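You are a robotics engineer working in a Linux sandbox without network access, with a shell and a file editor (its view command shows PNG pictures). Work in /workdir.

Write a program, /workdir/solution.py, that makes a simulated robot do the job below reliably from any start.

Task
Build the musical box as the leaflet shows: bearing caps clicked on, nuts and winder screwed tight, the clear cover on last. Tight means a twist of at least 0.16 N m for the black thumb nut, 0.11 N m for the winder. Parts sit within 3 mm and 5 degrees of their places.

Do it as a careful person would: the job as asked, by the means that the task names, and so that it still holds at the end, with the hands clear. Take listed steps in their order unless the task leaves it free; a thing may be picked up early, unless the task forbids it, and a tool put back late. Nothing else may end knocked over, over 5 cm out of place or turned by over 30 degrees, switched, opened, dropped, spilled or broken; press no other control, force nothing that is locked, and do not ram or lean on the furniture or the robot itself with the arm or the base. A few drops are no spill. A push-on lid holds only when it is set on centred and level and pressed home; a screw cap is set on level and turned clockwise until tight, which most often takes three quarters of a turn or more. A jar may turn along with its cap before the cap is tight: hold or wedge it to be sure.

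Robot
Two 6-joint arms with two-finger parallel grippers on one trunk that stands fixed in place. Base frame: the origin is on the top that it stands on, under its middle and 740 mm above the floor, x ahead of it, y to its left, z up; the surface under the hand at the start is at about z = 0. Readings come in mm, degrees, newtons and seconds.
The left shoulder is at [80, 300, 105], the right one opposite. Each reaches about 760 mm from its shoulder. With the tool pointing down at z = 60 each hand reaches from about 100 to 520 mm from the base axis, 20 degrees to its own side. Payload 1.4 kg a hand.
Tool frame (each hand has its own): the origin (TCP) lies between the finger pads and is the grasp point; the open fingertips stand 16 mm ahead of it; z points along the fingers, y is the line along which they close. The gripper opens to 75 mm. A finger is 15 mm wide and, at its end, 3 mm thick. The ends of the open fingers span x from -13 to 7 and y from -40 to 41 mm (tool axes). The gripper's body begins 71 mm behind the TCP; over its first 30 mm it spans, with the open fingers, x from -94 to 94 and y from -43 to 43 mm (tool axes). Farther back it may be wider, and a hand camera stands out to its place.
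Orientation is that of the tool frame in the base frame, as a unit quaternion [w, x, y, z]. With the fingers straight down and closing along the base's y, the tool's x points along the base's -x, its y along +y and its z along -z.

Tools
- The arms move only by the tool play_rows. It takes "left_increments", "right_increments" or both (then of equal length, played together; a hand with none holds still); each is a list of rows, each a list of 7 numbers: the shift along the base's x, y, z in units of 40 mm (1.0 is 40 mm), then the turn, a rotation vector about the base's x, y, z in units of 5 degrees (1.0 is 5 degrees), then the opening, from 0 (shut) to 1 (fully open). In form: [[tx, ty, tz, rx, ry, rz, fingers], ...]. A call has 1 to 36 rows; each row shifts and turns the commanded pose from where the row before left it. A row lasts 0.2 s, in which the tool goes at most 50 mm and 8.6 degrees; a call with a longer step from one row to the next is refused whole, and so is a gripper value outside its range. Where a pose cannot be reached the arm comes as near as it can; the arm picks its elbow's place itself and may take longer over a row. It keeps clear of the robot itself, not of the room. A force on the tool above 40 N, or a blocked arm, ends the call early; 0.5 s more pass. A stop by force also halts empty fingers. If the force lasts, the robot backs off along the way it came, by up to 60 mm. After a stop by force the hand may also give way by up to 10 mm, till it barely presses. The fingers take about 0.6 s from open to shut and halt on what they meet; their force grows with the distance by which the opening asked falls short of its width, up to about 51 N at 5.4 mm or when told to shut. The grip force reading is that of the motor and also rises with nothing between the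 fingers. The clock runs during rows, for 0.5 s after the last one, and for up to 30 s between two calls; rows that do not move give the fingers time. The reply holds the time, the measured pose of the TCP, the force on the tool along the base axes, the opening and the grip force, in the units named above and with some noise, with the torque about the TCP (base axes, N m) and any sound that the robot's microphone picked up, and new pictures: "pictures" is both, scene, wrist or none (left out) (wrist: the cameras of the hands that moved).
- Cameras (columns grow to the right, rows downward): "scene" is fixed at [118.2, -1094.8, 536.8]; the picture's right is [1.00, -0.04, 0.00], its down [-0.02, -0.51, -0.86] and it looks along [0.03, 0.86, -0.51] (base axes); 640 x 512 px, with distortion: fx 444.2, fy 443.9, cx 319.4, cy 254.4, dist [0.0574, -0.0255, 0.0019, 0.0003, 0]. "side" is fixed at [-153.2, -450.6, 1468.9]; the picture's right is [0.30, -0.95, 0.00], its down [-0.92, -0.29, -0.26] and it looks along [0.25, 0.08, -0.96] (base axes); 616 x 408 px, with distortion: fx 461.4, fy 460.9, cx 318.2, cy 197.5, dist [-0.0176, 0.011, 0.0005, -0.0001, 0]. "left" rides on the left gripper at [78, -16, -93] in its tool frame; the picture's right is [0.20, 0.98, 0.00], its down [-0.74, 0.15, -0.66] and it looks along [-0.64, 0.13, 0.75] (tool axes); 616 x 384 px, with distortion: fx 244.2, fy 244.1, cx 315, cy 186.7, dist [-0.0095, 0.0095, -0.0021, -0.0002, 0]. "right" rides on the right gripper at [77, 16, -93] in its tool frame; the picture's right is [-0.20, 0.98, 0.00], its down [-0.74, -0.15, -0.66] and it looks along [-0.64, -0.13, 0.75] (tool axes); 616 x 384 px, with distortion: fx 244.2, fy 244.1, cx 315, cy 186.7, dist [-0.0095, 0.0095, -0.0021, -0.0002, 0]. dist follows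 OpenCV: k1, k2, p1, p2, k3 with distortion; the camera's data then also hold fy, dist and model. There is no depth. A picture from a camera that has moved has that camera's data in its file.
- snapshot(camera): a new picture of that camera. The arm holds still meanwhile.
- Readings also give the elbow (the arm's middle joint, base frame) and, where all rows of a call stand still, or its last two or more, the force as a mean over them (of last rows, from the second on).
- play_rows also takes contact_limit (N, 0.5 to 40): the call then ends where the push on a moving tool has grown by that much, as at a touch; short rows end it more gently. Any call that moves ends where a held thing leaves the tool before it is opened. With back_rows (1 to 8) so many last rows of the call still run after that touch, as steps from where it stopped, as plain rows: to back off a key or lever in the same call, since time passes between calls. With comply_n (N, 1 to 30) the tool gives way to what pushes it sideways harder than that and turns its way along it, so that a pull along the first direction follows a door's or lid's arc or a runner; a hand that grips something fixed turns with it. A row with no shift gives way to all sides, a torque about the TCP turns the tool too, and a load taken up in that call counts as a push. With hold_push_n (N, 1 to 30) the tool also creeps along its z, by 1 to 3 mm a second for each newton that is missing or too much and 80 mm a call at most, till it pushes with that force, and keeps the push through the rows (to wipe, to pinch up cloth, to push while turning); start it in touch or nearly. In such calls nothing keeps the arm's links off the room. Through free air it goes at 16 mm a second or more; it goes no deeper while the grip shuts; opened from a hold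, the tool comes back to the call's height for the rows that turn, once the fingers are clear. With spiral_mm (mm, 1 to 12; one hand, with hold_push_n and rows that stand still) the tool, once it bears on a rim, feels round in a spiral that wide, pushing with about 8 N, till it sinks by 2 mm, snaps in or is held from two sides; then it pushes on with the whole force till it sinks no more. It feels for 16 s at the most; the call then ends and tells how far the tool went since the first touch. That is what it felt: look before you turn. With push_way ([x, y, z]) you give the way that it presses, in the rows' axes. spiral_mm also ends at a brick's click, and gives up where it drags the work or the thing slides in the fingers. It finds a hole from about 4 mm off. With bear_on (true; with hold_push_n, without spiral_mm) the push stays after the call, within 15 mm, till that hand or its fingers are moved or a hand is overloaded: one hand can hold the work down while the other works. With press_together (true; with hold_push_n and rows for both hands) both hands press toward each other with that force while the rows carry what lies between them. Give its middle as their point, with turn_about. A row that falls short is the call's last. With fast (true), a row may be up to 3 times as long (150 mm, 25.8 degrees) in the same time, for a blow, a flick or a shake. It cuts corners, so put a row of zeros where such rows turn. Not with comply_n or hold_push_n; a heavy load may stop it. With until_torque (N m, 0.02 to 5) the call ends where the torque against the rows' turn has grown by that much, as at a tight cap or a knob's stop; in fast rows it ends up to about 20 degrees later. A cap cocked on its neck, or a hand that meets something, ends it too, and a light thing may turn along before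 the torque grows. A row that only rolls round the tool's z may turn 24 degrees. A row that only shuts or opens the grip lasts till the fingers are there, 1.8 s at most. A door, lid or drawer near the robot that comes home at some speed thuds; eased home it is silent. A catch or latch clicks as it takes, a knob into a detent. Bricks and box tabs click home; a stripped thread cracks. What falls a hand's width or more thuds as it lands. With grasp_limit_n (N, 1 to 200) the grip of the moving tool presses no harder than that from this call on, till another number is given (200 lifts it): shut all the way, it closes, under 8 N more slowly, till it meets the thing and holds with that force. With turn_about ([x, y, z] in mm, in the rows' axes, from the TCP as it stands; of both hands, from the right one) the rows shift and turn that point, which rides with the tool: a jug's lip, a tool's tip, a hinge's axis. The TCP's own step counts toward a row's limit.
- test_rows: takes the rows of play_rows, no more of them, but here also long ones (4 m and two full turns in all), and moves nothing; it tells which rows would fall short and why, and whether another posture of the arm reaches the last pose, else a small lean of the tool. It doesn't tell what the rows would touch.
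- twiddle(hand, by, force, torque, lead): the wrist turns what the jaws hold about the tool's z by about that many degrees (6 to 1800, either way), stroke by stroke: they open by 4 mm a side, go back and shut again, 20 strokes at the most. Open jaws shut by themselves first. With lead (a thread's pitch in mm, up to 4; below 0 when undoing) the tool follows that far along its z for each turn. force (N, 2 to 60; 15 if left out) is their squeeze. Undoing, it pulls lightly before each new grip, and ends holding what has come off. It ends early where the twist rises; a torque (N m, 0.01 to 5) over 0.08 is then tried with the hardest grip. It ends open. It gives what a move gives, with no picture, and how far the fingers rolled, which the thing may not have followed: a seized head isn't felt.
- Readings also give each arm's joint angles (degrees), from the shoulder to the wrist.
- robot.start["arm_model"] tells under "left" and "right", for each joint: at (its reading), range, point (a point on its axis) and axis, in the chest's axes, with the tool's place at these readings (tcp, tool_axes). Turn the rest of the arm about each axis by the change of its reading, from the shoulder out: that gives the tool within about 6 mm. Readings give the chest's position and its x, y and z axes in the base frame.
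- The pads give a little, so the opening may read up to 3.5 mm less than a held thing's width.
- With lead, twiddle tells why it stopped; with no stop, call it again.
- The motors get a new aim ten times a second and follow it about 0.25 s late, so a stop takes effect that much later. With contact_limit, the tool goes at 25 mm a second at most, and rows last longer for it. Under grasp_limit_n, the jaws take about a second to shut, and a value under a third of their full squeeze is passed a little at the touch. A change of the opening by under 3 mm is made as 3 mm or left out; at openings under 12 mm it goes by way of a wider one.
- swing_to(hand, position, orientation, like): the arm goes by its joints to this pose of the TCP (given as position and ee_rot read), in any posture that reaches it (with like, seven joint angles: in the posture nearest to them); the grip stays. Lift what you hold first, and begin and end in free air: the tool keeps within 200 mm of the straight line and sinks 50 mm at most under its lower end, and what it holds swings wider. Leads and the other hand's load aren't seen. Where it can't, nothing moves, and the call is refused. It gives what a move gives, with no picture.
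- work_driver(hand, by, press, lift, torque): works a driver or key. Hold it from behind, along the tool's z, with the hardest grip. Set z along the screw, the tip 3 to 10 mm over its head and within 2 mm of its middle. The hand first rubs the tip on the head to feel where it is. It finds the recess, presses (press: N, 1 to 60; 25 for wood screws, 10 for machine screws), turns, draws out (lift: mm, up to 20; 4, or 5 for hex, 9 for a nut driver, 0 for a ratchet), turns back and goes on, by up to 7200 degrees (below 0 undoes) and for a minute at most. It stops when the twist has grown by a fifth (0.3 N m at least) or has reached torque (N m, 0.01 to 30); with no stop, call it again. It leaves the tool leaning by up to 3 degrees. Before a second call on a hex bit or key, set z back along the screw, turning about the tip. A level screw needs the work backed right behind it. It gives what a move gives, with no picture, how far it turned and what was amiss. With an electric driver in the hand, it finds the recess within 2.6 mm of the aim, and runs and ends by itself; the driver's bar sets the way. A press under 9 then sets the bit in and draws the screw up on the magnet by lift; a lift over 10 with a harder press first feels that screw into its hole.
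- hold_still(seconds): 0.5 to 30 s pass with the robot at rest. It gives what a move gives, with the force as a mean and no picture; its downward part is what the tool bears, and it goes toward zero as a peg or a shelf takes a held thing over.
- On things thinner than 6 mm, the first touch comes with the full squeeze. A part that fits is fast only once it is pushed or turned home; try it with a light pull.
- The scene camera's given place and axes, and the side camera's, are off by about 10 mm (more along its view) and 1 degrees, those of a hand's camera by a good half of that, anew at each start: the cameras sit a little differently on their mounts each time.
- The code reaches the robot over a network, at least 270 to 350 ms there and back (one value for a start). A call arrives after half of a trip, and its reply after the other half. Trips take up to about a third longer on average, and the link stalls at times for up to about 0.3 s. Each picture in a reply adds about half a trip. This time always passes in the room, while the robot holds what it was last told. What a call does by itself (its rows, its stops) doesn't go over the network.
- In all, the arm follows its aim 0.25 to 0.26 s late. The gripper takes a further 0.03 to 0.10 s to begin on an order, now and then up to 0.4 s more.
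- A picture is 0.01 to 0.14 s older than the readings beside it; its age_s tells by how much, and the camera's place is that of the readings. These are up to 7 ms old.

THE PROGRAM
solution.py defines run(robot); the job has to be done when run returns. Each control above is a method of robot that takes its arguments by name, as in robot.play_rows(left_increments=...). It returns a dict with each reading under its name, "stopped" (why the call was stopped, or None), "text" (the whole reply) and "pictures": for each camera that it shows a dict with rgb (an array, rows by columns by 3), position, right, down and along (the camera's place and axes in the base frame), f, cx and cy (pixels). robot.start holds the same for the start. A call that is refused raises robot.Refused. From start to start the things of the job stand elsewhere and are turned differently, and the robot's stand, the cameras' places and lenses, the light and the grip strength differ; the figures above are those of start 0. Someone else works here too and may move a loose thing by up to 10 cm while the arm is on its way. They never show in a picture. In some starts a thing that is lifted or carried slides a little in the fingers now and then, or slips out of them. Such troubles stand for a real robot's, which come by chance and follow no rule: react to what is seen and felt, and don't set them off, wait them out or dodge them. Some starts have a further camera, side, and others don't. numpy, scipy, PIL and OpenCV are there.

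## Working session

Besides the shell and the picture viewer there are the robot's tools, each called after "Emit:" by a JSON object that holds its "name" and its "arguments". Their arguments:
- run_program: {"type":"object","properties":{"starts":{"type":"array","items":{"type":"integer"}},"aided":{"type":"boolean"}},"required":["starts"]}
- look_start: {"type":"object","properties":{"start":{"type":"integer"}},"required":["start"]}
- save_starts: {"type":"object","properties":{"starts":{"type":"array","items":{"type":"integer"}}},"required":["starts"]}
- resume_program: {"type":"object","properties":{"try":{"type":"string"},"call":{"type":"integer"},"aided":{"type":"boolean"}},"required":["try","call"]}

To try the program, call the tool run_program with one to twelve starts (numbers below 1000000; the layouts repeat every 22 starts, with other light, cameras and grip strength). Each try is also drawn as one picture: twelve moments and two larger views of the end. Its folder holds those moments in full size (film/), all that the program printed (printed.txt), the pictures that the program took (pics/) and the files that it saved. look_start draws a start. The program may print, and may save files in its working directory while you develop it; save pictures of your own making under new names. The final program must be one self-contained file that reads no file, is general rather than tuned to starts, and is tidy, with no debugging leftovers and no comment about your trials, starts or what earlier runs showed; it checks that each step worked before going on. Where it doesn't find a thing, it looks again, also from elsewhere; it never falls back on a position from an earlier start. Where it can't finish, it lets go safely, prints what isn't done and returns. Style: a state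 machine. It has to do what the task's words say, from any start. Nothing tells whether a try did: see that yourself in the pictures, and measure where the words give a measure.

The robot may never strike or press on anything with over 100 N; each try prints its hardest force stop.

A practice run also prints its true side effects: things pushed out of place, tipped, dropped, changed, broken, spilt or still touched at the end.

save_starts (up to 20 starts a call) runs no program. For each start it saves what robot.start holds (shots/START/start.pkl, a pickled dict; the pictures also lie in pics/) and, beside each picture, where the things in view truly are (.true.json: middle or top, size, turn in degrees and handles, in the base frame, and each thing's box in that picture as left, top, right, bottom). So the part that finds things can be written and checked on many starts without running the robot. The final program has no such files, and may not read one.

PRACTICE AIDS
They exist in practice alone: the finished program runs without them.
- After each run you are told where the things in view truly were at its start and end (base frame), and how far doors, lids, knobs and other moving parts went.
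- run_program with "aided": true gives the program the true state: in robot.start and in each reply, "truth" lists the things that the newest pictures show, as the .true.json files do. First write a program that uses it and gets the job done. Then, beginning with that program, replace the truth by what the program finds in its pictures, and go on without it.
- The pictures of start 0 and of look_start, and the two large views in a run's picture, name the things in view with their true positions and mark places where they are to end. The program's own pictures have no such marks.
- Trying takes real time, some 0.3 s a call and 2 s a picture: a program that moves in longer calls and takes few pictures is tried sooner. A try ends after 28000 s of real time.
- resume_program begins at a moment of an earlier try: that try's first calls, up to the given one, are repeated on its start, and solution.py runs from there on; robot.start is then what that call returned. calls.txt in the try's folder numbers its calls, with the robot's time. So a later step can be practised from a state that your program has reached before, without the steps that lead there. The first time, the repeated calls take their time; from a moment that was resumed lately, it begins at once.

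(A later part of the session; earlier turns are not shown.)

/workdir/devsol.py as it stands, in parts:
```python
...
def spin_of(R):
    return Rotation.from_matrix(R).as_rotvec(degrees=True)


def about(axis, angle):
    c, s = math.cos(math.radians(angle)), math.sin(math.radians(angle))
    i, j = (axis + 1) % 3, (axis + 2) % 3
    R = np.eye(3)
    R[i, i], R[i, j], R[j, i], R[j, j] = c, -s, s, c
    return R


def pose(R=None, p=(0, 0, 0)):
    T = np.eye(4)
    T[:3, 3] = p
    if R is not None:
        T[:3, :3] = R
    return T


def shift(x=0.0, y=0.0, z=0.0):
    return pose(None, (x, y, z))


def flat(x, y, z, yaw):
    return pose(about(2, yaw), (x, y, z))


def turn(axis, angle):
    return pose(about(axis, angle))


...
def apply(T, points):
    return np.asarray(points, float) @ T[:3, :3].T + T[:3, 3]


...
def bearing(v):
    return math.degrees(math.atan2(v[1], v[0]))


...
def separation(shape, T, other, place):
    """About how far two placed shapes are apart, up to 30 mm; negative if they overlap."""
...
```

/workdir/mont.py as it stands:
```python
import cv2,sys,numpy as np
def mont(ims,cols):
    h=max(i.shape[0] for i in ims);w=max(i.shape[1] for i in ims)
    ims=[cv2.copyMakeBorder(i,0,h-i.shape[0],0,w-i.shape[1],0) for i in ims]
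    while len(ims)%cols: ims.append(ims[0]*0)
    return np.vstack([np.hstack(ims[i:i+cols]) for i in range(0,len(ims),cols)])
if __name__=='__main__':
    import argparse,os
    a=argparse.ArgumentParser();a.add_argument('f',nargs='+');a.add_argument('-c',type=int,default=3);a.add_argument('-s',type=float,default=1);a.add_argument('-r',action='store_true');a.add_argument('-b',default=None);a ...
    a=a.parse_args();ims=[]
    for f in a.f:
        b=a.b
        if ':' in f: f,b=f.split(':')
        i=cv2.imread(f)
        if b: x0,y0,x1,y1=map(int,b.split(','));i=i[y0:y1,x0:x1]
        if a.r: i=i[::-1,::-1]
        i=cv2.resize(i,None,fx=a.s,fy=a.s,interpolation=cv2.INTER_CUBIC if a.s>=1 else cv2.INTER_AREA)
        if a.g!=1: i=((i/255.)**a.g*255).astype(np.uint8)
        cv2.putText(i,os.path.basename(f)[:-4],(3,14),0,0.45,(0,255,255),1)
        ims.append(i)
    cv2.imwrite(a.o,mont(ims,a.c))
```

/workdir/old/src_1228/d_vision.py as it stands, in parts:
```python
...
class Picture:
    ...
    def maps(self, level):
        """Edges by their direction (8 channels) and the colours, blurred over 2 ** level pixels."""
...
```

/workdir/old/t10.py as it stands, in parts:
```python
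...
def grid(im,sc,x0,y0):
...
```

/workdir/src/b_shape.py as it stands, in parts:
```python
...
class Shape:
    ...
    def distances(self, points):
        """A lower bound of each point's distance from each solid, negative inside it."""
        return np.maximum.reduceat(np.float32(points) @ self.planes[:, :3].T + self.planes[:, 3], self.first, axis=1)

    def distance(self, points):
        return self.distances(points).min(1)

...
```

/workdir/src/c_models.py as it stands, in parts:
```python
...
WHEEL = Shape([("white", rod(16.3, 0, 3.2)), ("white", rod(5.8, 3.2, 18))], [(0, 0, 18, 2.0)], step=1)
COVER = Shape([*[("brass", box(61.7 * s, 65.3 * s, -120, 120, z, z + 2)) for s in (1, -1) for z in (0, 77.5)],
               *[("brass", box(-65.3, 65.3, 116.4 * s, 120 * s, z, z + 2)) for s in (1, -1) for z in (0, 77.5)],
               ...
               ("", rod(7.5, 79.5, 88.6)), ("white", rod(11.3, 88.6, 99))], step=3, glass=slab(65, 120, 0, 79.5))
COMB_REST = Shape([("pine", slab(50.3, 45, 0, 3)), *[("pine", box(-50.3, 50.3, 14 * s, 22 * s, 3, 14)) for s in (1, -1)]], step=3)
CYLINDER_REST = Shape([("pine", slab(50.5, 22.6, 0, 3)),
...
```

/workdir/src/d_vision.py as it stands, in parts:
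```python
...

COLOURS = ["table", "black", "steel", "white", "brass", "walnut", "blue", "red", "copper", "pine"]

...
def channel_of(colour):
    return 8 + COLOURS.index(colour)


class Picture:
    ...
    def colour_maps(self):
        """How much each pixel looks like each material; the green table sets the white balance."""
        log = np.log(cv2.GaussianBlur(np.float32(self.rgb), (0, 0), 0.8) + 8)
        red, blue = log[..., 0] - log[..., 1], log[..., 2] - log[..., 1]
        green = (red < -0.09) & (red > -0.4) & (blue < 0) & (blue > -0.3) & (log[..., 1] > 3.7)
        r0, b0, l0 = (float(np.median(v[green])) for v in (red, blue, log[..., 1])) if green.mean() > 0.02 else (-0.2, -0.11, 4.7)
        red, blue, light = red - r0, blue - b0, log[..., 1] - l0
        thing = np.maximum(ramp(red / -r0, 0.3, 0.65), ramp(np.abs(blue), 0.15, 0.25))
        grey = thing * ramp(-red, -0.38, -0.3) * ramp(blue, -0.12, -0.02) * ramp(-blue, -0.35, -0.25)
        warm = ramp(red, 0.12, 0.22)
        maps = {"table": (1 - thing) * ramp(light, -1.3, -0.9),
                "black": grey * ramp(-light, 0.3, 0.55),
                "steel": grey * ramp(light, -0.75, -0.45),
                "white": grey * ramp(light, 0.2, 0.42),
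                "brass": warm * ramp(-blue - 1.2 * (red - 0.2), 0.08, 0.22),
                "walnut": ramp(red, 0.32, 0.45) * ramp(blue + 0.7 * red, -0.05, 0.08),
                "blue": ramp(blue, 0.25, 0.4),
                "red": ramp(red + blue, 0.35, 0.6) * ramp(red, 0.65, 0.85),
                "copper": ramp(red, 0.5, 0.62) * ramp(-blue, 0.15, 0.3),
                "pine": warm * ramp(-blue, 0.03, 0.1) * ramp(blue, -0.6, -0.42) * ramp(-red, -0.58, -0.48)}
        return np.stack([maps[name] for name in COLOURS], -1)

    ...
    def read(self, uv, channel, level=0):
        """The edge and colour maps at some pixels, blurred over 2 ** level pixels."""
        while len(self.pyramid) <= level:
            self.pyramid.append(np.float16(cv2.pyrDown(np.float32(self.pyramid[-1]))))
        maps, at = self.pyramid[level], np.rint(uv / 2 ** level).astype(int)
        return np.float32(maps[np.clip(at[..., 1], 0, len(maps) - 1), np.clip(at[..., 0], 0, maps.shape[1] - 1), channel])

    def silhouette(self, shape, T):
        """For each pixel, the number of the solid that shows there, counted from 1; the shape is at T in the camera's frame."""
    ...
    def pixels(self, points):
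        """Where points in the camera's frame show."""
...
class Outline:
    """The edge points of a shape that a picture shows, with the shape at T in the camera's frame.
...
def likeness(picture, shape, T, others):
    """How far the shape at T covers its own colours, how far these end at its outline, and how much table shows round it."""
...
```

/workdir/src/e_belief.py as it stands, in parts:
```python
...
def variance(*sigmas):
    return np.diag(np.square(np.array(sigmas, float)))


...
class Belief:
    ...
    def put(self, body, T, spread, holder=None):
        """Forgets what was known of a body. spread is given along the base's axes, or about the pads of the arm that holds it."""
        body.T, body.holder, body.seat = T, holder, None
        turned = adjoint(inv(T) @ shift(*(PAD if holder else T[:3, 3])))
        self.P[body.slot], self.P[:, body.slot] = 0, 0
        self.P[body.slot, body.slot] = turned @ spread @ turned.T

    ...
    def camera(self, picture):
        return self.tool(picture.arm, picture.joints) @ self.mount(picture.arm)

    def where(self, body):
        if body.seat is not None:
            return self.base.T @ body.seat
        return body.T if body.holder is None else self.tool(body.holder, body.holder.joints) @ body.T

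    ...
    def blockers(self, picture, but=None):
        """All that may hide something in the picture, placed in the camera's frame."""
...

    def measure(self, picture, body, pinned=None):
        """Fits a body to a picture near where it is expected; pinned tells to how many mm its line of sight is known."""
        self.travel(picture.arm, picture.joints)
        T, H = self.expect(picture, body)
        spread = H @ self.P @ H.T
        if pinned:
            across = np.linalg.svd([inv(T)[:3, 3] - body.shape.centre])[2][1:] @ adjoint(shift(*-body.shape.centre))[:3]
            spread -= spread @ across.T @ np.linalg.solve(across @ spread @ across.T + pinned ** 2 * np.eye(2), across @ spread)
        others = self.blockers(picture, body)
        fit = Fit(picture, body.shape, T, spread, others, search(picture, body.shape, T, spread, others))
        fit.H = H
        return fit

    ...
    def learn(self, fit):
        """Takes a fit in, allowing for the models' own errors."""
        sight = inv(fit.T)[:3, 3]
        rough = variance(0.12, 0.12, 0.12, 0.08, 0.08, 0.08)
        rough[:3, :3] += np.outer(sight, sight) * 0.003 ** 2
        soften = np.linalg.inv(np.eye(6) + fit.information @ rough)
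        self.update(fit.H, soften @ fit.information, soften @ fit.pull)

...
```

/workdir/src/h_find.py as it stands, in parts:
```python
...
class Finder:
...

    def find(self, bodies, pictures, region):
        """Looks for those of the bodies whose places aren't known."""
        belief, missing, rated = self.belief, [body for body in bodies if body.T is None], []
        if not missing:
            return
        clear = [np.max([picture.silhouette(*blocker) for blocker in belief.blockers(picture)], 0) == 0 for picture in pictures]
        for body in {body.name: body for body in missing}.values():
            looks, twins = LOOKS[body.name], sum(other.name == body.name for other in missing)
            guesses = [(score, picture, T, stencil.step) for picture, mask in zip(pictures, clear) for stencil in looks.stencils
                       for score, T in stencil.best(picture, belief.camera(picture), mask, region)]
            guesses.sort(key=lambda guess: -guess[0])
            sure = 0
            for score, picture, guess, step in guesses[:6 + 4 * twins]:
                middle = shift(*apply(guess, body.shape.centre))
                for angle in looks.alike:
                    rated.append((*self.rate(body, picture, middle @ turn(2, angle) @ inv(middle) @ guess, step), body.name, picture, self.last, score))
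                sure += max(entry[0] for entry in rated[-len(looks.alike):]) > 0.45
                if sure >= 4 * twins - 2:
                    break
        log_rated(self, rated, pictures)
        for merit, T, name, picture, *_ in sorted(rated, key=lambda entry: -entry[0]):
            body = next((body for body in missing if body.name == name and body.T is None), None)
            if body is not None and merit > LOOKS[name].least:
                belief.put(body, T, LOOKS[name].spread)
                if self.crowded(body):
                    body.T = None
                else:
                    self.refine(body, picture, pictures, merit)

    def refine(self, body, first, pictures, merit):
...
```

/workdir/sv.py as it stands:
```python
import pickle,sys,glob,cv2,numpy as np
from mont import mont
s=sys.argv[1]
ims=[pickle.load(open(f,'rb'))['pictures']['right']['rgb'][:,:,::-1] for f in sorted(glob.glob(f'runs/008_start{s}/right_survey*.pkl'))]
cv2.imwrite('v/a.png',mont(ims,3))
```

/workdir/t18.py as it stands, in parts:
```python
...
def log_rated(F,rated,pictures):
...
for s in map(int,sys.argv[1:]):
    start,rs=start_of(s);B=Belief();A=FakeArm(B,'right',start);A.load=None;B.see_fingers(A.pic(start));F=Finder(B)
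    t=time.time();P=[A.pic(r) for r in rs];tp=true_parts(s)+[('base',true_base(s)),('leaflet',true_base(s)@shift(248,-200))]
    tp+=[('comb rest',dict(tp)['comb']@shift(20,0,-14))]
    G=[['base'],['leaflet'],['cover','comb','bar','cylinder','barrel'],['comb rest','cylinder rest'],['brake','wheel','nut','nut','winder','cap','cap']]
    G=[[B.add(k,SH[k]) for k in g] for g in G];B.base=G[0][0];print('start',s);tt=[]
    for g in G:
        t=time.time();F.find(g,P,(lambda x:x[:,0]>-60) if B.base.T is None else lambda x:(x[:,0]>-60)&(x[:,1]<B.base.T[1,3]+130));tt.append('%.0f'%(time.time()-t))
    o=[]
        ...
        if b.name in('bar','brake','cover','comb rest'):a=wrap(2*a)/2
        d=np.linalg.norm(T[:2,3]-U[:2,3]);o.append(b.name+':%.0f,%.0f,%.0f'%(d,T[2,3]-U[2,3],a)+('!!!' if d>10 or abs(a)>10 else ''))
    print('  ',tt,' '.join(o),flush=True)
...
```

```bash
cd /workdir; python3 - <<'E'
p='/workdir/src/d_vision.py';s=open(p).read()
s=s.replace('"copper", "pine"]','"copper", "pine", "wire"]')
s=s.replace('''        return np.stack([maps[name] for name in COLOURS], -1)''','''        broad = cv2.morphologyEx(cv2.blur(maps["brass"], (3, 3)), cv2.MORPH_OPEN, np.ones((15, 15), np.uint8))
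        maps["wire"] = np.maximum(0, maps["brass"] - 1.5 * cv2.dilate(broad, np.ones((7, 7), np.uint8)))
        return np.stack([maps[name] for name in COLOURS], -1)''')
open(p,'w').write(s)
p='/workdir/src/c_models.py';s=open(p).read()
a=s.index('COVER = Shape');b=s.index('COMB_REST = ')
s=s[:a]+s[a:b].replace('"brass"','"wire"')+s[b:]
open(p,'w').write(s)
p='/workdir/src/h_find.py';s=open(p).read()
s=s.replace('''    def find(self, bodies, pictures, region):
        """Looks for those of the bodies whose places aren't known."""''','''    def find(self, bodies, pictures, region, hint=None):
        """Looks for those of the bodies whose places aren't known; a hint is a pose that is tried first."""''')
s=s.replace('''            guesses.sort(key=lambda guess: -guess[0])
''','''            if hint is not None:
                guesses += [(1 + 1 / np.linalg.norm(belief.camera(picture)[:3, 3] - hint[:3, 3]), picture, hint, 10) for picture in pictures
                            if Outline(picture, body.shape, inv(belief.camera(picture)) @ hint, ()).share > 0.4][:3]
            guesses.sort(key=lambda guess: -guess[0])
''')
s=s.replace('''                else:
                    self.refine''','''                elif name != "leaflet":
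                    self.refine''')
open(p,'w').write(s)
p='/workdir/t18.py';s=open(p).read()
s=s.replace("['comb rest','cylinder rest']","['comb rest'],['cylinder rest']")
s=s.replace("t=time.time();F.find(g,P,(lambda x:x[:,0]>-60) if B.base.T is None else lambda x:(x[:,0]>-60)&(x[:,1]<B.base.T[1,3]+130))",
"""t=time.time();get=lambda k:[b for b in B.bodies if b.name==k][0].T;n=g[0].name
        hint=None
        if n=='comb rest' and get('comb') is not None: hint=flat(*apply(get('comb'),(20,0,0))[:2],0,bearing(get('comb')[:,0]))
        if n=='cylinder rest' and get('cylinder') is not None and get('cylinder')[2,3]>17: hint=flat(*get('cylinder')[:2,3],0,bearing(get('cylinder')[:,0]))
        F.find(g,P,(lambda x:x[:,0]>-60) if n=='base' else (lambda x:x[:,0]>B.base.T[0,3]+200) if n=='leaflet' else lambda x:(x[:,0]>-60)&(x[:,1]<B.base.T[1,3]+130)&(x[:,0]<get('leaflet')[0,3]),hint)""")
s=s.replace("        d=np.linalg.norm(T[:2,3]-U[:2,3]);o.append(b.name","        if b.name=='leaflet':T[1,3]=U[1,3]\n        d=np.linalg.norm(T[:2,3]-U[:2,3]);o.append(b.name")
open(p,'w').write(s)
E
export V=3 K="cylinder,cover"; (MODS=abcdefgh python3 t18.py 0 1 2 3 4 5 > v/o1.txt &  MODS=abcdefgh python3 t18.py 9 10 13 14 20 21 > v/o2.txt; wait); cat v/o1.txt v/o2.txt | sed 's/ [a-z ]*:[0-3],-\?[0-2],-\?[0-3]\b//g'; python3 sv.py 13
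```

```text
start 0
    cylinder 0.36[53 75 89 71|0.45]/1:12,-0 0.35[48 76 94 74|0.51]/0:13,-1 0.22[34 68 91 80|0.51]/0:14,177
    cover 0.42[68 67 91 62|0.46]/7:13,-0 0.35[60 59 97 67|0.32]/6:13,-0 0.29[61 51 93 57|0.34]/2:12,-1
   ['15', '2', '15', '5', '2', '24'] cylinder rest:(220,-402,90) cap:5,-0,-4
start 1
    cylinder 0.53[66 89 89 79|0.34]/4:8,1 0.46[61 84 88 79|0.38]/3:7,0 0.36[52 78 86 74|0.34]/4:5,-180
    cover 0.34[68 56 89 46|0.37]/5:10,0 0.09[56 21 96 30|0.27]/4:?(442,-93) 0.08[43 28 92 21|0.25]/6:71,146
   ['4', '2', '9', '5', '2', '18'] cylinder rest:(106,-75,107)
start 2
    cylinder 0.47[61 91 83 81|0.50]/3:7,-1 0.45[63 85 82 74|0.52]/2:6,-0 0.40[55 84 86 51|0.34]/4:5,-0
    cover 0.33[61 67 94 32|0.28]/7:5,-1 0.30[59 50 99 64|0.32]/6:4,-0 0.22[61 37 95 56|0.25]/5:2,180
   ['4', '2', '16', '5', '2', '19'] cylinder rest:(218,-243,100) cap:3,1,-4
start 3
    cylinder 0.54[67 81 98 79|0.37]/5:3,-1 0.36[50 76 93 75|0.37]/5:2,179 0.25[38 69 98 45|0.10]/4:10,-3
    cover 0.09[58 18 94 34|0.25]/4:bar 0.04[26 16 91 44|0.34]/5:35,-178 0.03[29 13 91 34|0.31]/5:80,114
   ['4', '2', '13', '5', '2', '22'] cover:MISSING cylinder rest:(219,-101,90)
start 4
    cylinder 0.59[76 86 89 60|0.54]/6:12,1 0.49[73 90 94 71|0.48]/5:12,1 0.36[53 81 82 71|0.54]/6:8,-179
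    cover 0.22[63 40 83 72|0.29]/6:15,1 0.04[27 17 83 57|0.35]/5:18,169 0.03[29 15 69 54|0.24]/5:?(423,-15)
   ['4', '2', '13', '2', '2', '19'] cover:4,-0,0 cylinder rest:(214,-71,93) cap:4,-1,2
start 5
    cylinder 0.47[54 89 96 81|0.26]/2:1,1 0.47[62 93 93 36|0.22]/3:3,1 0.33[44 77 93 53|0.22]/3:5,-178
    cover 0.33[65 60 84 70|0.35]/7:2,1 0.25[65 53 94 30|0.30]/7:base 0.23[55 51 96 33|0.31]/5:80,92
   ['6', '2', '15', '5', '2', '17'] leaflet:7,1,-0 comb rest:4,0,90!!! cylinder rest:(219,-401,90)
start 9
    cylinder 0.58[68 83 99 54|0.27]/5:16,1 0.46[62 79 92 58|0.40]/3:18,1 0.44[73 76 84 68|0.34]/4:16,1
    cover 0.19[63 42 69 67|0.31]/6:19,2 0.05[30 22 95 21|0.35]/2:?(354,73) 0.03[31 12 90 64|0.32]/6:?(335,148)
   ['11', '2', '10', '4', '2', '18'] leaflet:5,2,-0 cylinder rest:(235,-124,94)
start 10
    cylinder 0.28[48 80 71 79|0.38]/3:14,-0 0.13[29 65 51 72|0.38]/3:10,-179 0.08[29 51 53 65|0.37]/4:49,53
    cover 0.06[43 23 83 18|0.30]/2:63,134 0.05[34 21 88 20|0.27]/3:?(4,-176) 0.04[22 19 87 44|0.26]/5:?(421,5)
   ['3', '2', '11', '3', '4', '17'] leaflet:4,1,-0 cover:MISSING cylinder:10,-7,7!!! cylinder rest:(274,-458,90) wheel:4,1,0 nut:4,1,0 winder:4,1,-1 cap:4,1,-0
start 13
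    cylinder 0.06[25 27 82 77|0.10]/4:49,108 0.06[22 29 82 59|0.10]/4:50,-64 0.05[17 29 83 69|0.23]/3:29,-47
    cover 0.39[70 60 96 47|0.43]/6:10,1 0.28[58 55 94 41|0.29]/6:69,91 0.13[67 36 71 23|0.26]/2:79,90
   ['4', '2', '13', '4', '2', '16'] cylinder:MISSING cylinder rest:(177,-101,94)
start 14
    cylinder 0.48[63 80 93 73|0.52]/0:12,1 0.44[65 74 91 71|0.50]/1:11,1 0.33[47 81 86 79|0.52]/0:14,-180
    cover 0.33[59 56 99 62|0.32]/6:20,1 0.23[63 43 84 75|0.35]/2:21,1 0.09[42 26 84 48|0.36]/7:86,91
   ['7', '2', '15', '5', '2', '24'] leaflet:6,0,-1 cylinder rest:(219,-302,90)
start 20
    cylinder 0.44[60 86 82 71|0.34]/3:11,5 0.43[60 90 84 78|0.40]/4:12,4 0.31[46 82 80 56|0.34]/3:15,-177
    cover 0.37[66 60 92 52|0.38]/5:17,1 0.32[62 70 85 35|0.38]/7:10,0 0.27[65 57 98 32|0.34]/6:13,1
   ['5', '1', '14', '6', '2', '22'] leaflet:5,0,-1 cylinder:2,-3,3 cylinder rest:(99,-97,110)
start 21
    cylinder 0.42[67 76 79 85|0.35]/4:5,1 0.40[67 73 80 53|0.24]/3:4,0 0.27[46 70 82 82|0.35]/4:7,-178
    cover 0.44[65 67 98 66|0.38]/6:5,-0 0.31[65 53 88 58|0.32]/5:7,-0 0.20[65 43 96 23|0.32]/2:82,89
   ['5', '3', '15', '6', '2', '24'] comb rest:5,-1,90!!! cylinder rest:(83,-138,60)
```

View /workdir/v/a.png

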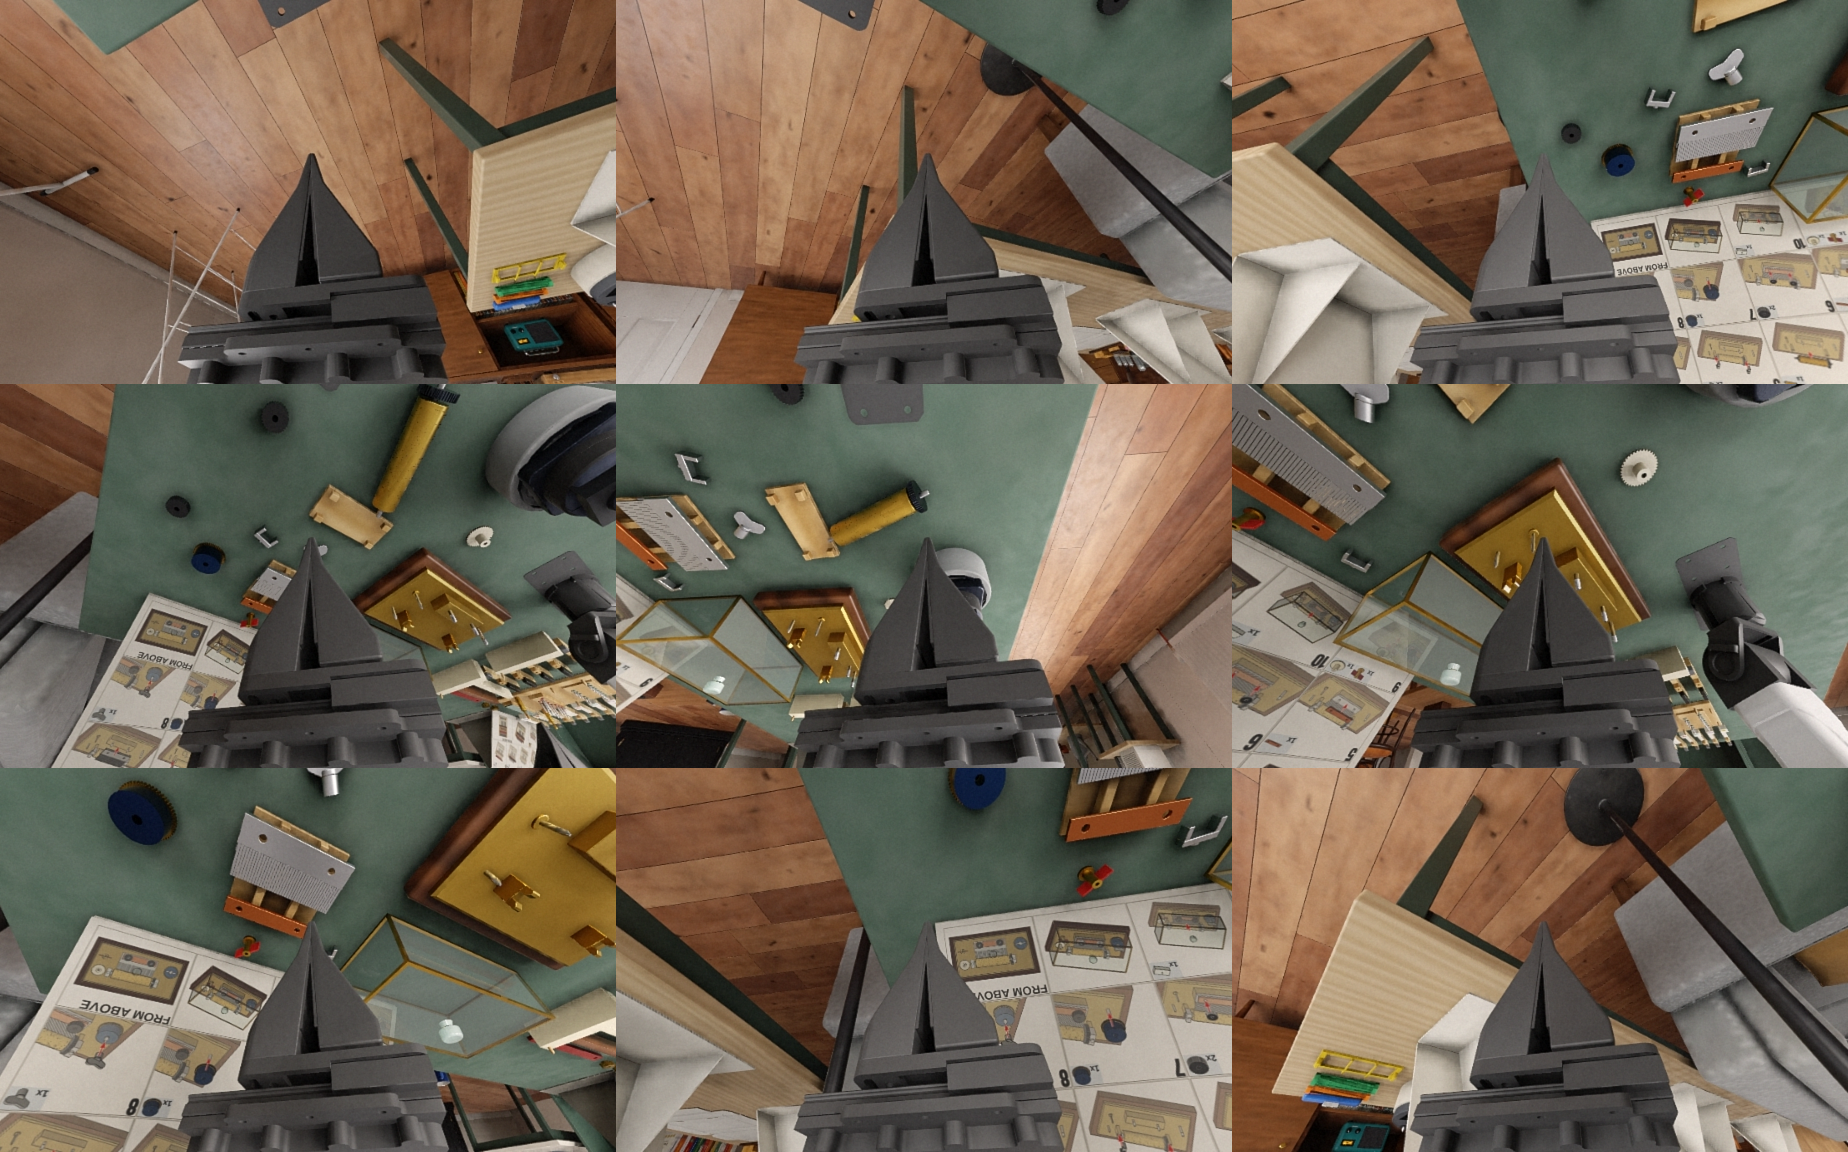

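```bash
cd /workdir; cat > src/h_find.py <<'E'


# ---------------------------------------------------------------- finding things

SIGHT = 430.0


class Stencil:
    """Points inside a thing as it lies, by their colours, and points just beside it: a quick test of many places."""

    def __init__(self, shape, colours, rest, yaws, step):
        self.rest, self.yaws, self.step, self.radius = rest, yaws, step, shape.radius
        self.thin, count = "wire" in colours, 48 if shape.radius > 100 else 22
        random, corners = np.random.default_rng(0), apply(rest, shape.corners)
        self.top = corners[:, 2].max()
        heights = np.linspace(0, self.top, 12)[:, None]
        inside = {colour: [] for colour in colours}
        for k, solid in enumerate(shape.solids):
            if shape.colours[k] in inside:
                points = random.uniform(solid.min(0), np.minimum(solid.max(0), (999, 999, 100)), (4000, 3))
                points = points[shape.distances(points)[:, k] < 0][:math.ceil(6 * np.prod(np.sort(np.ptp(solid, axis=0))[1:]) / step ** 2)]
                above = shape.distances((points[:, None] + heights[1:] * rest[2, :3]).reshape(-1, 3))[:, :len(shape.solids)] < 0
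                inside[shape.colours[k]].extend(points[~np.delete(above, k, 1).reshape(len(points), -1).any(1)])
        self.inside = {channel_of(colour): apply(rest, random.permutation(points)[:count]) for colour, points in inside.items()}
        self.middle = np.vstack(list(self.inside.values()))[:, 2].mean()
        points = random.uniform(corners.min(0) - 3 * step, corners.max(0) + 3 * step, (900, 3)) * (1, 1, 0)
        gaps = shape.distance(apply(inv(rest), points[:, None] + heights * Z).reshape(-1, 3)).reshape(900, 12).min(1) / step - self.thin
        self.beside = points[(gaps > 0.7) & (gaps < 2)][:count]

    def best(self, picture, camera, clear, region):
        """The likeliest poses in a picture, with their scores.

        clear marks the pixels that show nothing known; region tells which places come into question."""
        view, eye = inv(camera), camera[:3, 3]
        along = np.arange(-SIGHT, SIGHT, self.step)
        places = np.stack(np.meshgrid(along + eye[0], along + eye[1], [0.0]), -1).reshape(-1, 3)
        places = places[(np.linalg.norm(places - eye, axis=1) < SIGHT + self.radius / 2) & region(places)]
        middles = apply(view, places + self.middle * Z)
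        places, uv = (v[middles[:, 2] > 30] for v in (places, picture.pixels(middles)))
        level, wide = (int(np.clip(math.log2(size / 2), 0, 6)) for size in (self.step * (1 + 2 * self.thin), self.radius))
        tint = np.max([picture.read(uv, channel, wide) for channel in self.inside], 0)
        places = places[picture.inside(uv, -self.radius) & (tint > 0.03 - 0.02 * self.thin)]

        def share(points, channels, unseen, gain=1):
            uv = picture.pixels(apply(view, points))
            at = np.clip(np.rint(uv).astype(int), 0, (picture.width - 1, picture.height - 1))
            shown = picture.inside(uv, 0) & clear[at[..., 1], at[..., 0]]
            value = np.minimum(1, gain * np.max([picture.read(uv, channel, level) for channel in channels], 0))
            return np.where(shown, value, 0.3 * unseen).sum(1) / np.where(shown, 1, 0.3).sum(1)

        score, yaws, gain = np.zeros(len(places)), np.zeros(len(places)), 4 if self.thin else 1
        for yaw in self.yaws:
            R = about(2, yaw)
            own = np.prod([share(places[:, None] + points @ R.T, [channel], 0, gain) for channel, points in self.inside.items()], 0)
            own **= 1 / len(self.inside)
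            index = np.nonzero(own > np.maximum(score, 0.1))[0]
            beside = places[index, None] + self.beside @ R.T
            beside[..., 2] = self.top * ((places[index] - eye) @ R @ self.beside.T > 0)
            own = own[index] * (1 - share(beside, self.inside, 0.5, gain)) * (0.4 + 0.6 * share(beside, [channel_of("table")], 0.5))
            better = own > score[index]
            score[index[better]], yaws[index[better]] = own[better], yaw
        found = []
        while len(found) < 4 and score.max(initial=0) > 0.05:
            i = np.argmax(score)
            found.append((float(score[i]), flat(*places[i], yaws[i]) @ self.rest))
            score[np.linalg.norm(places - places[i], axis=1) < min(self.radius, 60)] = 0
        return found


class Looks:
    """How to find one kind of thing.

    alike are turns at which it looks much the same from afar, heights tells how unsure its height is, least is the merit it needs."""

    def __init__(self, shape, colours, rests, yaws, step, alike=(), heights=0.0, least=0.25):
        self.shape, self.step, self.alike, self.least = shape, step, (0, *alike), least
        self.spread = variance(60, 60, *((heights, 1.5, 1.5) if heights else (0.3, 0.3, 0.3)), 7)
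        self.stencils = [Stencil(shape, colours, rest, yaws, step) for rest in rests]


UPRIGHT = [np.eye(4)]
LOOKS = {"base": Looks(BASE, ["walnut", "brass"], UPRIGHT, range(0, 180, 10), 12, [180]),
         "leaflet": Looks(LEAFLET, ["steel"], UPRIGHT, range(-60, 61, 10), 16, least=0.15),
         "cover": Looks(COVER, ["wire"], UPRIGHT, range(0, 180, 6), 8, least=0.17),
         "comb": Looks(COMB, ["steel"], [shift(z=10)], range(0, 180, 15), 8, [180], 7),
         "bar": Looks(BAR, ["copper"], [shift(z=10)], range(0, 180, 10), 6, [], 7),
         "cylinder": Looks(CYLINDER, ["brass"], [shift(z=17.5)], range(0, 180, 10), 7, [180], 2.5),
         "barrel": Looks(BARREL, ["blue"], UPRIGHT, [0], 4),
         "comb rest": Looks(COMB_REST, ["pine"], UPRIGHT, range(0, 90, 10), 7, [90], least=0.17),
         "cylinder rest": Looks(CYLINDER_REST, ["pine"], UPRIGHT, range(0, 180, 10), 7, least=0.2),
         "brake": Looks(BRAKE, ["red", "brass"], UPRIGHT, range(0, 180, 15), 3, least=0.2),
         "wheel": Looks(WHEEL, ["white"], UPRIGHT, [0], 3),
         "nut": Looks(NUT, ["black"], UPRIGHT, [0], 3),
         "winder": Looks(WINDER, ["steel"], [WINDER_LYING], range(0, 360, 24), 3, [120, 240]),
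         "cap": Looks(CAP, ["steel"], [CAP_LYING], range(0, 360, 20), 2.5)}


def lying_at(camera, seen, shape, like):
    """The pose that lies as the pose like does, in the line of sight and the turn of a shape seen by a camera."""
    T, eye = camera @ seen, camera[:3, 3]
    R = about(2, spin_of(T[:3, :3] @ like[:3, :3].T)[2]) @ like[:3, :3]
    anchor = shape.centre * (shape.radius < 100)
    ray = apply(T, anchor) - eye
    return pose(R, eye + ray * (apply(like, anchor)[2] - eye[2]) / ray[2] - R @ anchor)


class Finder:
    """Looks for things in pictures and enters them in the belief."""

    def __init__(self, belief):
        self.belief = belief

    def merit(self, picture, body, fit, on_table=True):
        """How well a fit explains the picture, 0 to 1."""
        if fit.share < 0.15 or fit.support < 0.15:
            return 0.0
        inside, ends, table = likeness(picture, body.shape, fit.T, self.belief.blockers(picture, body))
        fit.parts = (fit.support, inside, ends, fit.share)
        doubt = math.exp(-max(0.0, fit.surprise - 3) / 3) * (min(1.0, table / 0.12) if on_table else 1)
        return fit.support * inside * ends * min(1.0, 0.5 + fit.share) * doubt

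    def rate(self, body, picture, T):
        """Settles a guess on a picture. Returns its merit and the pose."""
        looks, best = LOOKS[body.name], (0.0, T)
        for pinned in (0.6 * looks.step, 0.3 * looks.step):
            self.belief.put(body, T, looks.spread)
            fit = self.belief.measure(picture, body, pinned)
            T, merit = lying_at(self.belief.camera(picture), fit.T, body.shape, T), self.merit(picture, body, fit)
            best = (merit, T) if merit > best[0] else best
            if not 0.04 < merit < 0.4:
                break
        body.T = None
        self.last = fit
        return best

    def enter(self, body, T, first, pictures, merit):
        """Enters a body that was found in one picture, unless something else is there, and measures it in the others."""
        belief = self.belief
        if merit < LOOKS[body.name].least or any(
                other.T is not None and other.holder is None and separation(body.shape, T, other.shape, belief.where(other)) < -5
                for other in belief.bodies):
            return
        belief.put(body, T, LOOKS[body.name].spread)
        for picture in sorted(pictures, key=lambda picture: np.abs(picture.joints - first.joints).max()):
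            if body.name != "leaflet" and np.linalg.norm(belief.camera(picture)[:3, 3] - body.T[:3, 3]) < SIGHT + body.shape.radius:
                fit = belief.measure(picture, body, 1.0 if picture is first else None)
                if self.merit(picture, body, fit) > 0.6 * merit:
                    belief.learn(fit)

    def try_at(self, body, T, pictures):
        """Looks for a body at one pose."""
        views = sorted(((inv(self.belief.camera(picture)) @ T, picture) for picture in pictures), key=lambda view: np.linalg.norm(view[0][:3, 3]))
        rated = [(*self.rate(body, picture, T), picture) for seen, picture in views[:4] if Outline(picture, body.shape, seen, ()).share > 0.4]
        if rated:
            merit, T, picture = max(rated, key=lambda entry: entry[0])
            self.enter(body, T, picture, pictures, merit)

    def find(self, bodies, pictures, region):
        """Looks for those of the bodies whose places aren't known. The best fit takes a place first."""
        missing, rated = [body for body in bodies if body.T is None], []
        clear = [self.belief.unexplained(picture) for picture in pictures] if missing else []
        for body in {body.name: body for body in missing}.values():
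            looks, count = LOOKS[body.name], sum(other.name == body.name for other in missing)
            guesses = [(score, picture, T) for picture, mask in zip(pictures, clear) for stencil in looks.stencils
                       for score, T in stencil.best(picture, self.belief.camera(picture), mask, region)]
            sure = 0
            for score, picture, guess in sorted(guesses, key=lambda guess: -guess[0])[:6 + 4 * count]:
                middle = shift(*apply(guess, body.shape.centre))
                rated += [(*self.rate(body, picture, middle @ turn(2, angle) @ inv(middle) @ guess), body.name, picture, self.last, score) for angle in looks.alike]
                sure += max(entry[0] for entry in rated[-len(looks.alike):]) > 0.45
                if sure >= 4 * count - 2:
                    break
        log_rated(self, rated, pictures)
        for merit, T, name, picture, *_ in sorted(rated, key=lambda entry: -entry[0]):
            body = next((body for body in missing if body.name == name and body.T is None), None)
            if body is not None:
                self.enter(body, T, picture, pictures, merit)


class Table:
    """Where the table top has been seen bare."""

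    CELL, CORNER, CELLS = 8.0, np.array([-100.0, -760.0]), (90, 150)

    def __init__(self, belief):
        self.belief, self.bare = belief, np.zeros(self.CELLS, np.uint8)
        self.points = np.c_[np.indices(self.CELLS).reshape(2, -1).T * self.CELL + self.CORNER, np.zeros(self.bare.size)]

    def note(self, picture):
        points = apply(inv(self.belief.camera(picture)), self.points)
        uv = picture.pixels(points)
        shown = np.nonzero((points[:, 2] > 30) & (np.linalg.norm(points, axis=1) < SIGHT) & picture.inside(uv))[0]
        self.bare.flat[shown[picture.read(uv[shown], channel_of("table")) > 0.6]] = 1

    def at(self, grid, points):
        index = np.clip(np.rint((points[..., :2] - self.CORNER) / self.CELL).astype(int), 0, np.subtract(self.CELLS, 1))
        return grid[index[..., 0], index[..., 1]]

    def holds(self, points):
        """Which of the points lie over the table."""
        broad, top = cv2.morphologyEx(self.bare, cv2.MORPH_OPEN, np.ones((5, 5), np.uint8)), np.zeros_like(self.bare)
        if broad.any():
            cv2.fillConvexPoly(top, cv2.convexHull(cv2.findNonZero(broad)), 1)
        return self.at(cv2.dilate(top, np.ones((3, 3), np.uint8)), points) > 0

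    def room(self, obstacles):
        """For each cell, how far it is from all but bare table."""
        free = cv2.morphologyEx(self.bare, cv2.MORPH_CLOSE, np.ones((2, 2), np.uint8), borderValue=0)
        for shape, T in obstacles:
            free.flat[np.min([shape.distance(apply(inv(T), self.points + z * Z)) for z in (2, 8, 16)], 0) < self.CELL / 2] = 0
        return cv2.distanceTransform(np.pad(free, 1), cv2.DIST_L2, 5)[1:-1, 1:-1] * self.CELL
E
python3 - <<'E'
p='/workdir/src/e_belief.py';s=open(p).read()
s=s.replace('''    def measure(self, picture''','''    def unexplained(self, picture):
        """The pixels that show nothing known."""
        return np.max([picture.silhouette(*blocker) for blocker in self.blockers(picture)], 0) == 0

    def measure(self, picture''')
open(p,'w').write(s)
p='/workdir/t18.py';s=open(p).read()
s=s.replace("        F.find(g,P,","        if hint is not None: F.try_at(g[0],hint,P)\n        if n=='leaflet': [TB.note(p) for p in P]\n        F.find(g,P,").replace(",hint)",")").replace("(x[:,0]>-60)&(x[:,1]","TB.holds(x)&(x[:,1]").replace("F=Finder(B)","F=Finder(B);TB=Table(B)")
s+="    cv2.imwrite(f'v/tab{s}.png',cv2.resize(np.uint8(TB.bare*100+TB.holds(TB.points).reshape(TB.CELLS)*50+np.minimum(TB.room([(b.shape,b.T) for b in B.bodies if b.T is not None]),50)*2)[::-1,::-1],None,fx=3,fy=3,interpolation=0))\n"
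open(p,'w').write(s)
E
export V=0; (MODS=abcdefgh python3 t18.py 0 1 2 3 4 5 > v/o1.txt &  MODS=abcdefgh python3 t18.py 9 10 13 14 20 21 > v/o2.txt; wait); cat v/o1.txt v/o2.txt | sed 's/ [a-z ]*:[0-3],-\?[0-2],-\?[0-3]\b//g'; python3 mont.py v/tab{0,1,2,3,4,5,9,10,13,14,20,21}.png -c 4
```

```text
start 0
   ['10', '3', '22', '1', '3', '28'] cylinder:3,4,-0 cylinder rest:(219,-402,90)
start 1
   ['8', '3', '15', '1', '0', '20'] cylinder rest:(106,-75,107)
start 2
   ['8', '3', '15', '5', '0', '19'] cylinder rest:(219,-243,100) cap:6,1,-0
start 3
   ['8', '2', '15', '1', '2', '22'] cover:MISSING cylinder rest:(219,-101,90) cap:4,1,-1
start 4
   ['8', '2', '15', '1', '2', '18'] leaflet:5,-0,-0 cover:6,-0,1 cylinder rest:(214,-71,93) cap:5,-0,5
start 5
   ['8', '2', '16', '1', '2', '25'] leaflet:7,2,-0 cylinder rest:(219,-401,90)
start 9
   ['23', '3', '15', '1', '2', '20'] leaflet:5,1,-0 cylinder rest:(234,-124,93)
start 10
   ['7', '2', '17', '1', '0', '26'] leaflet:6,1,-1 cylinder rest:(86,-115,91) wheel:4,1,0
start 13
   ['9', '3', '15', '1', '1', '19'] cylinder:6,-1,179!!! cylinder rest:(177,-101,95)
start 14
   ['8', '3', '19', '1', '2', '30'] leaflet:7,1,-1 cylinder rest:(219,-302,90)
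start 20
   ['7', '1', '17', '0', '2', '24'] leaflet:5,0,-1 cylinder rest:(99,-97,110)
start 21
   ['8', '3', '15', '1', '2', '21'] cylinder rest:(83,-138,60)
```

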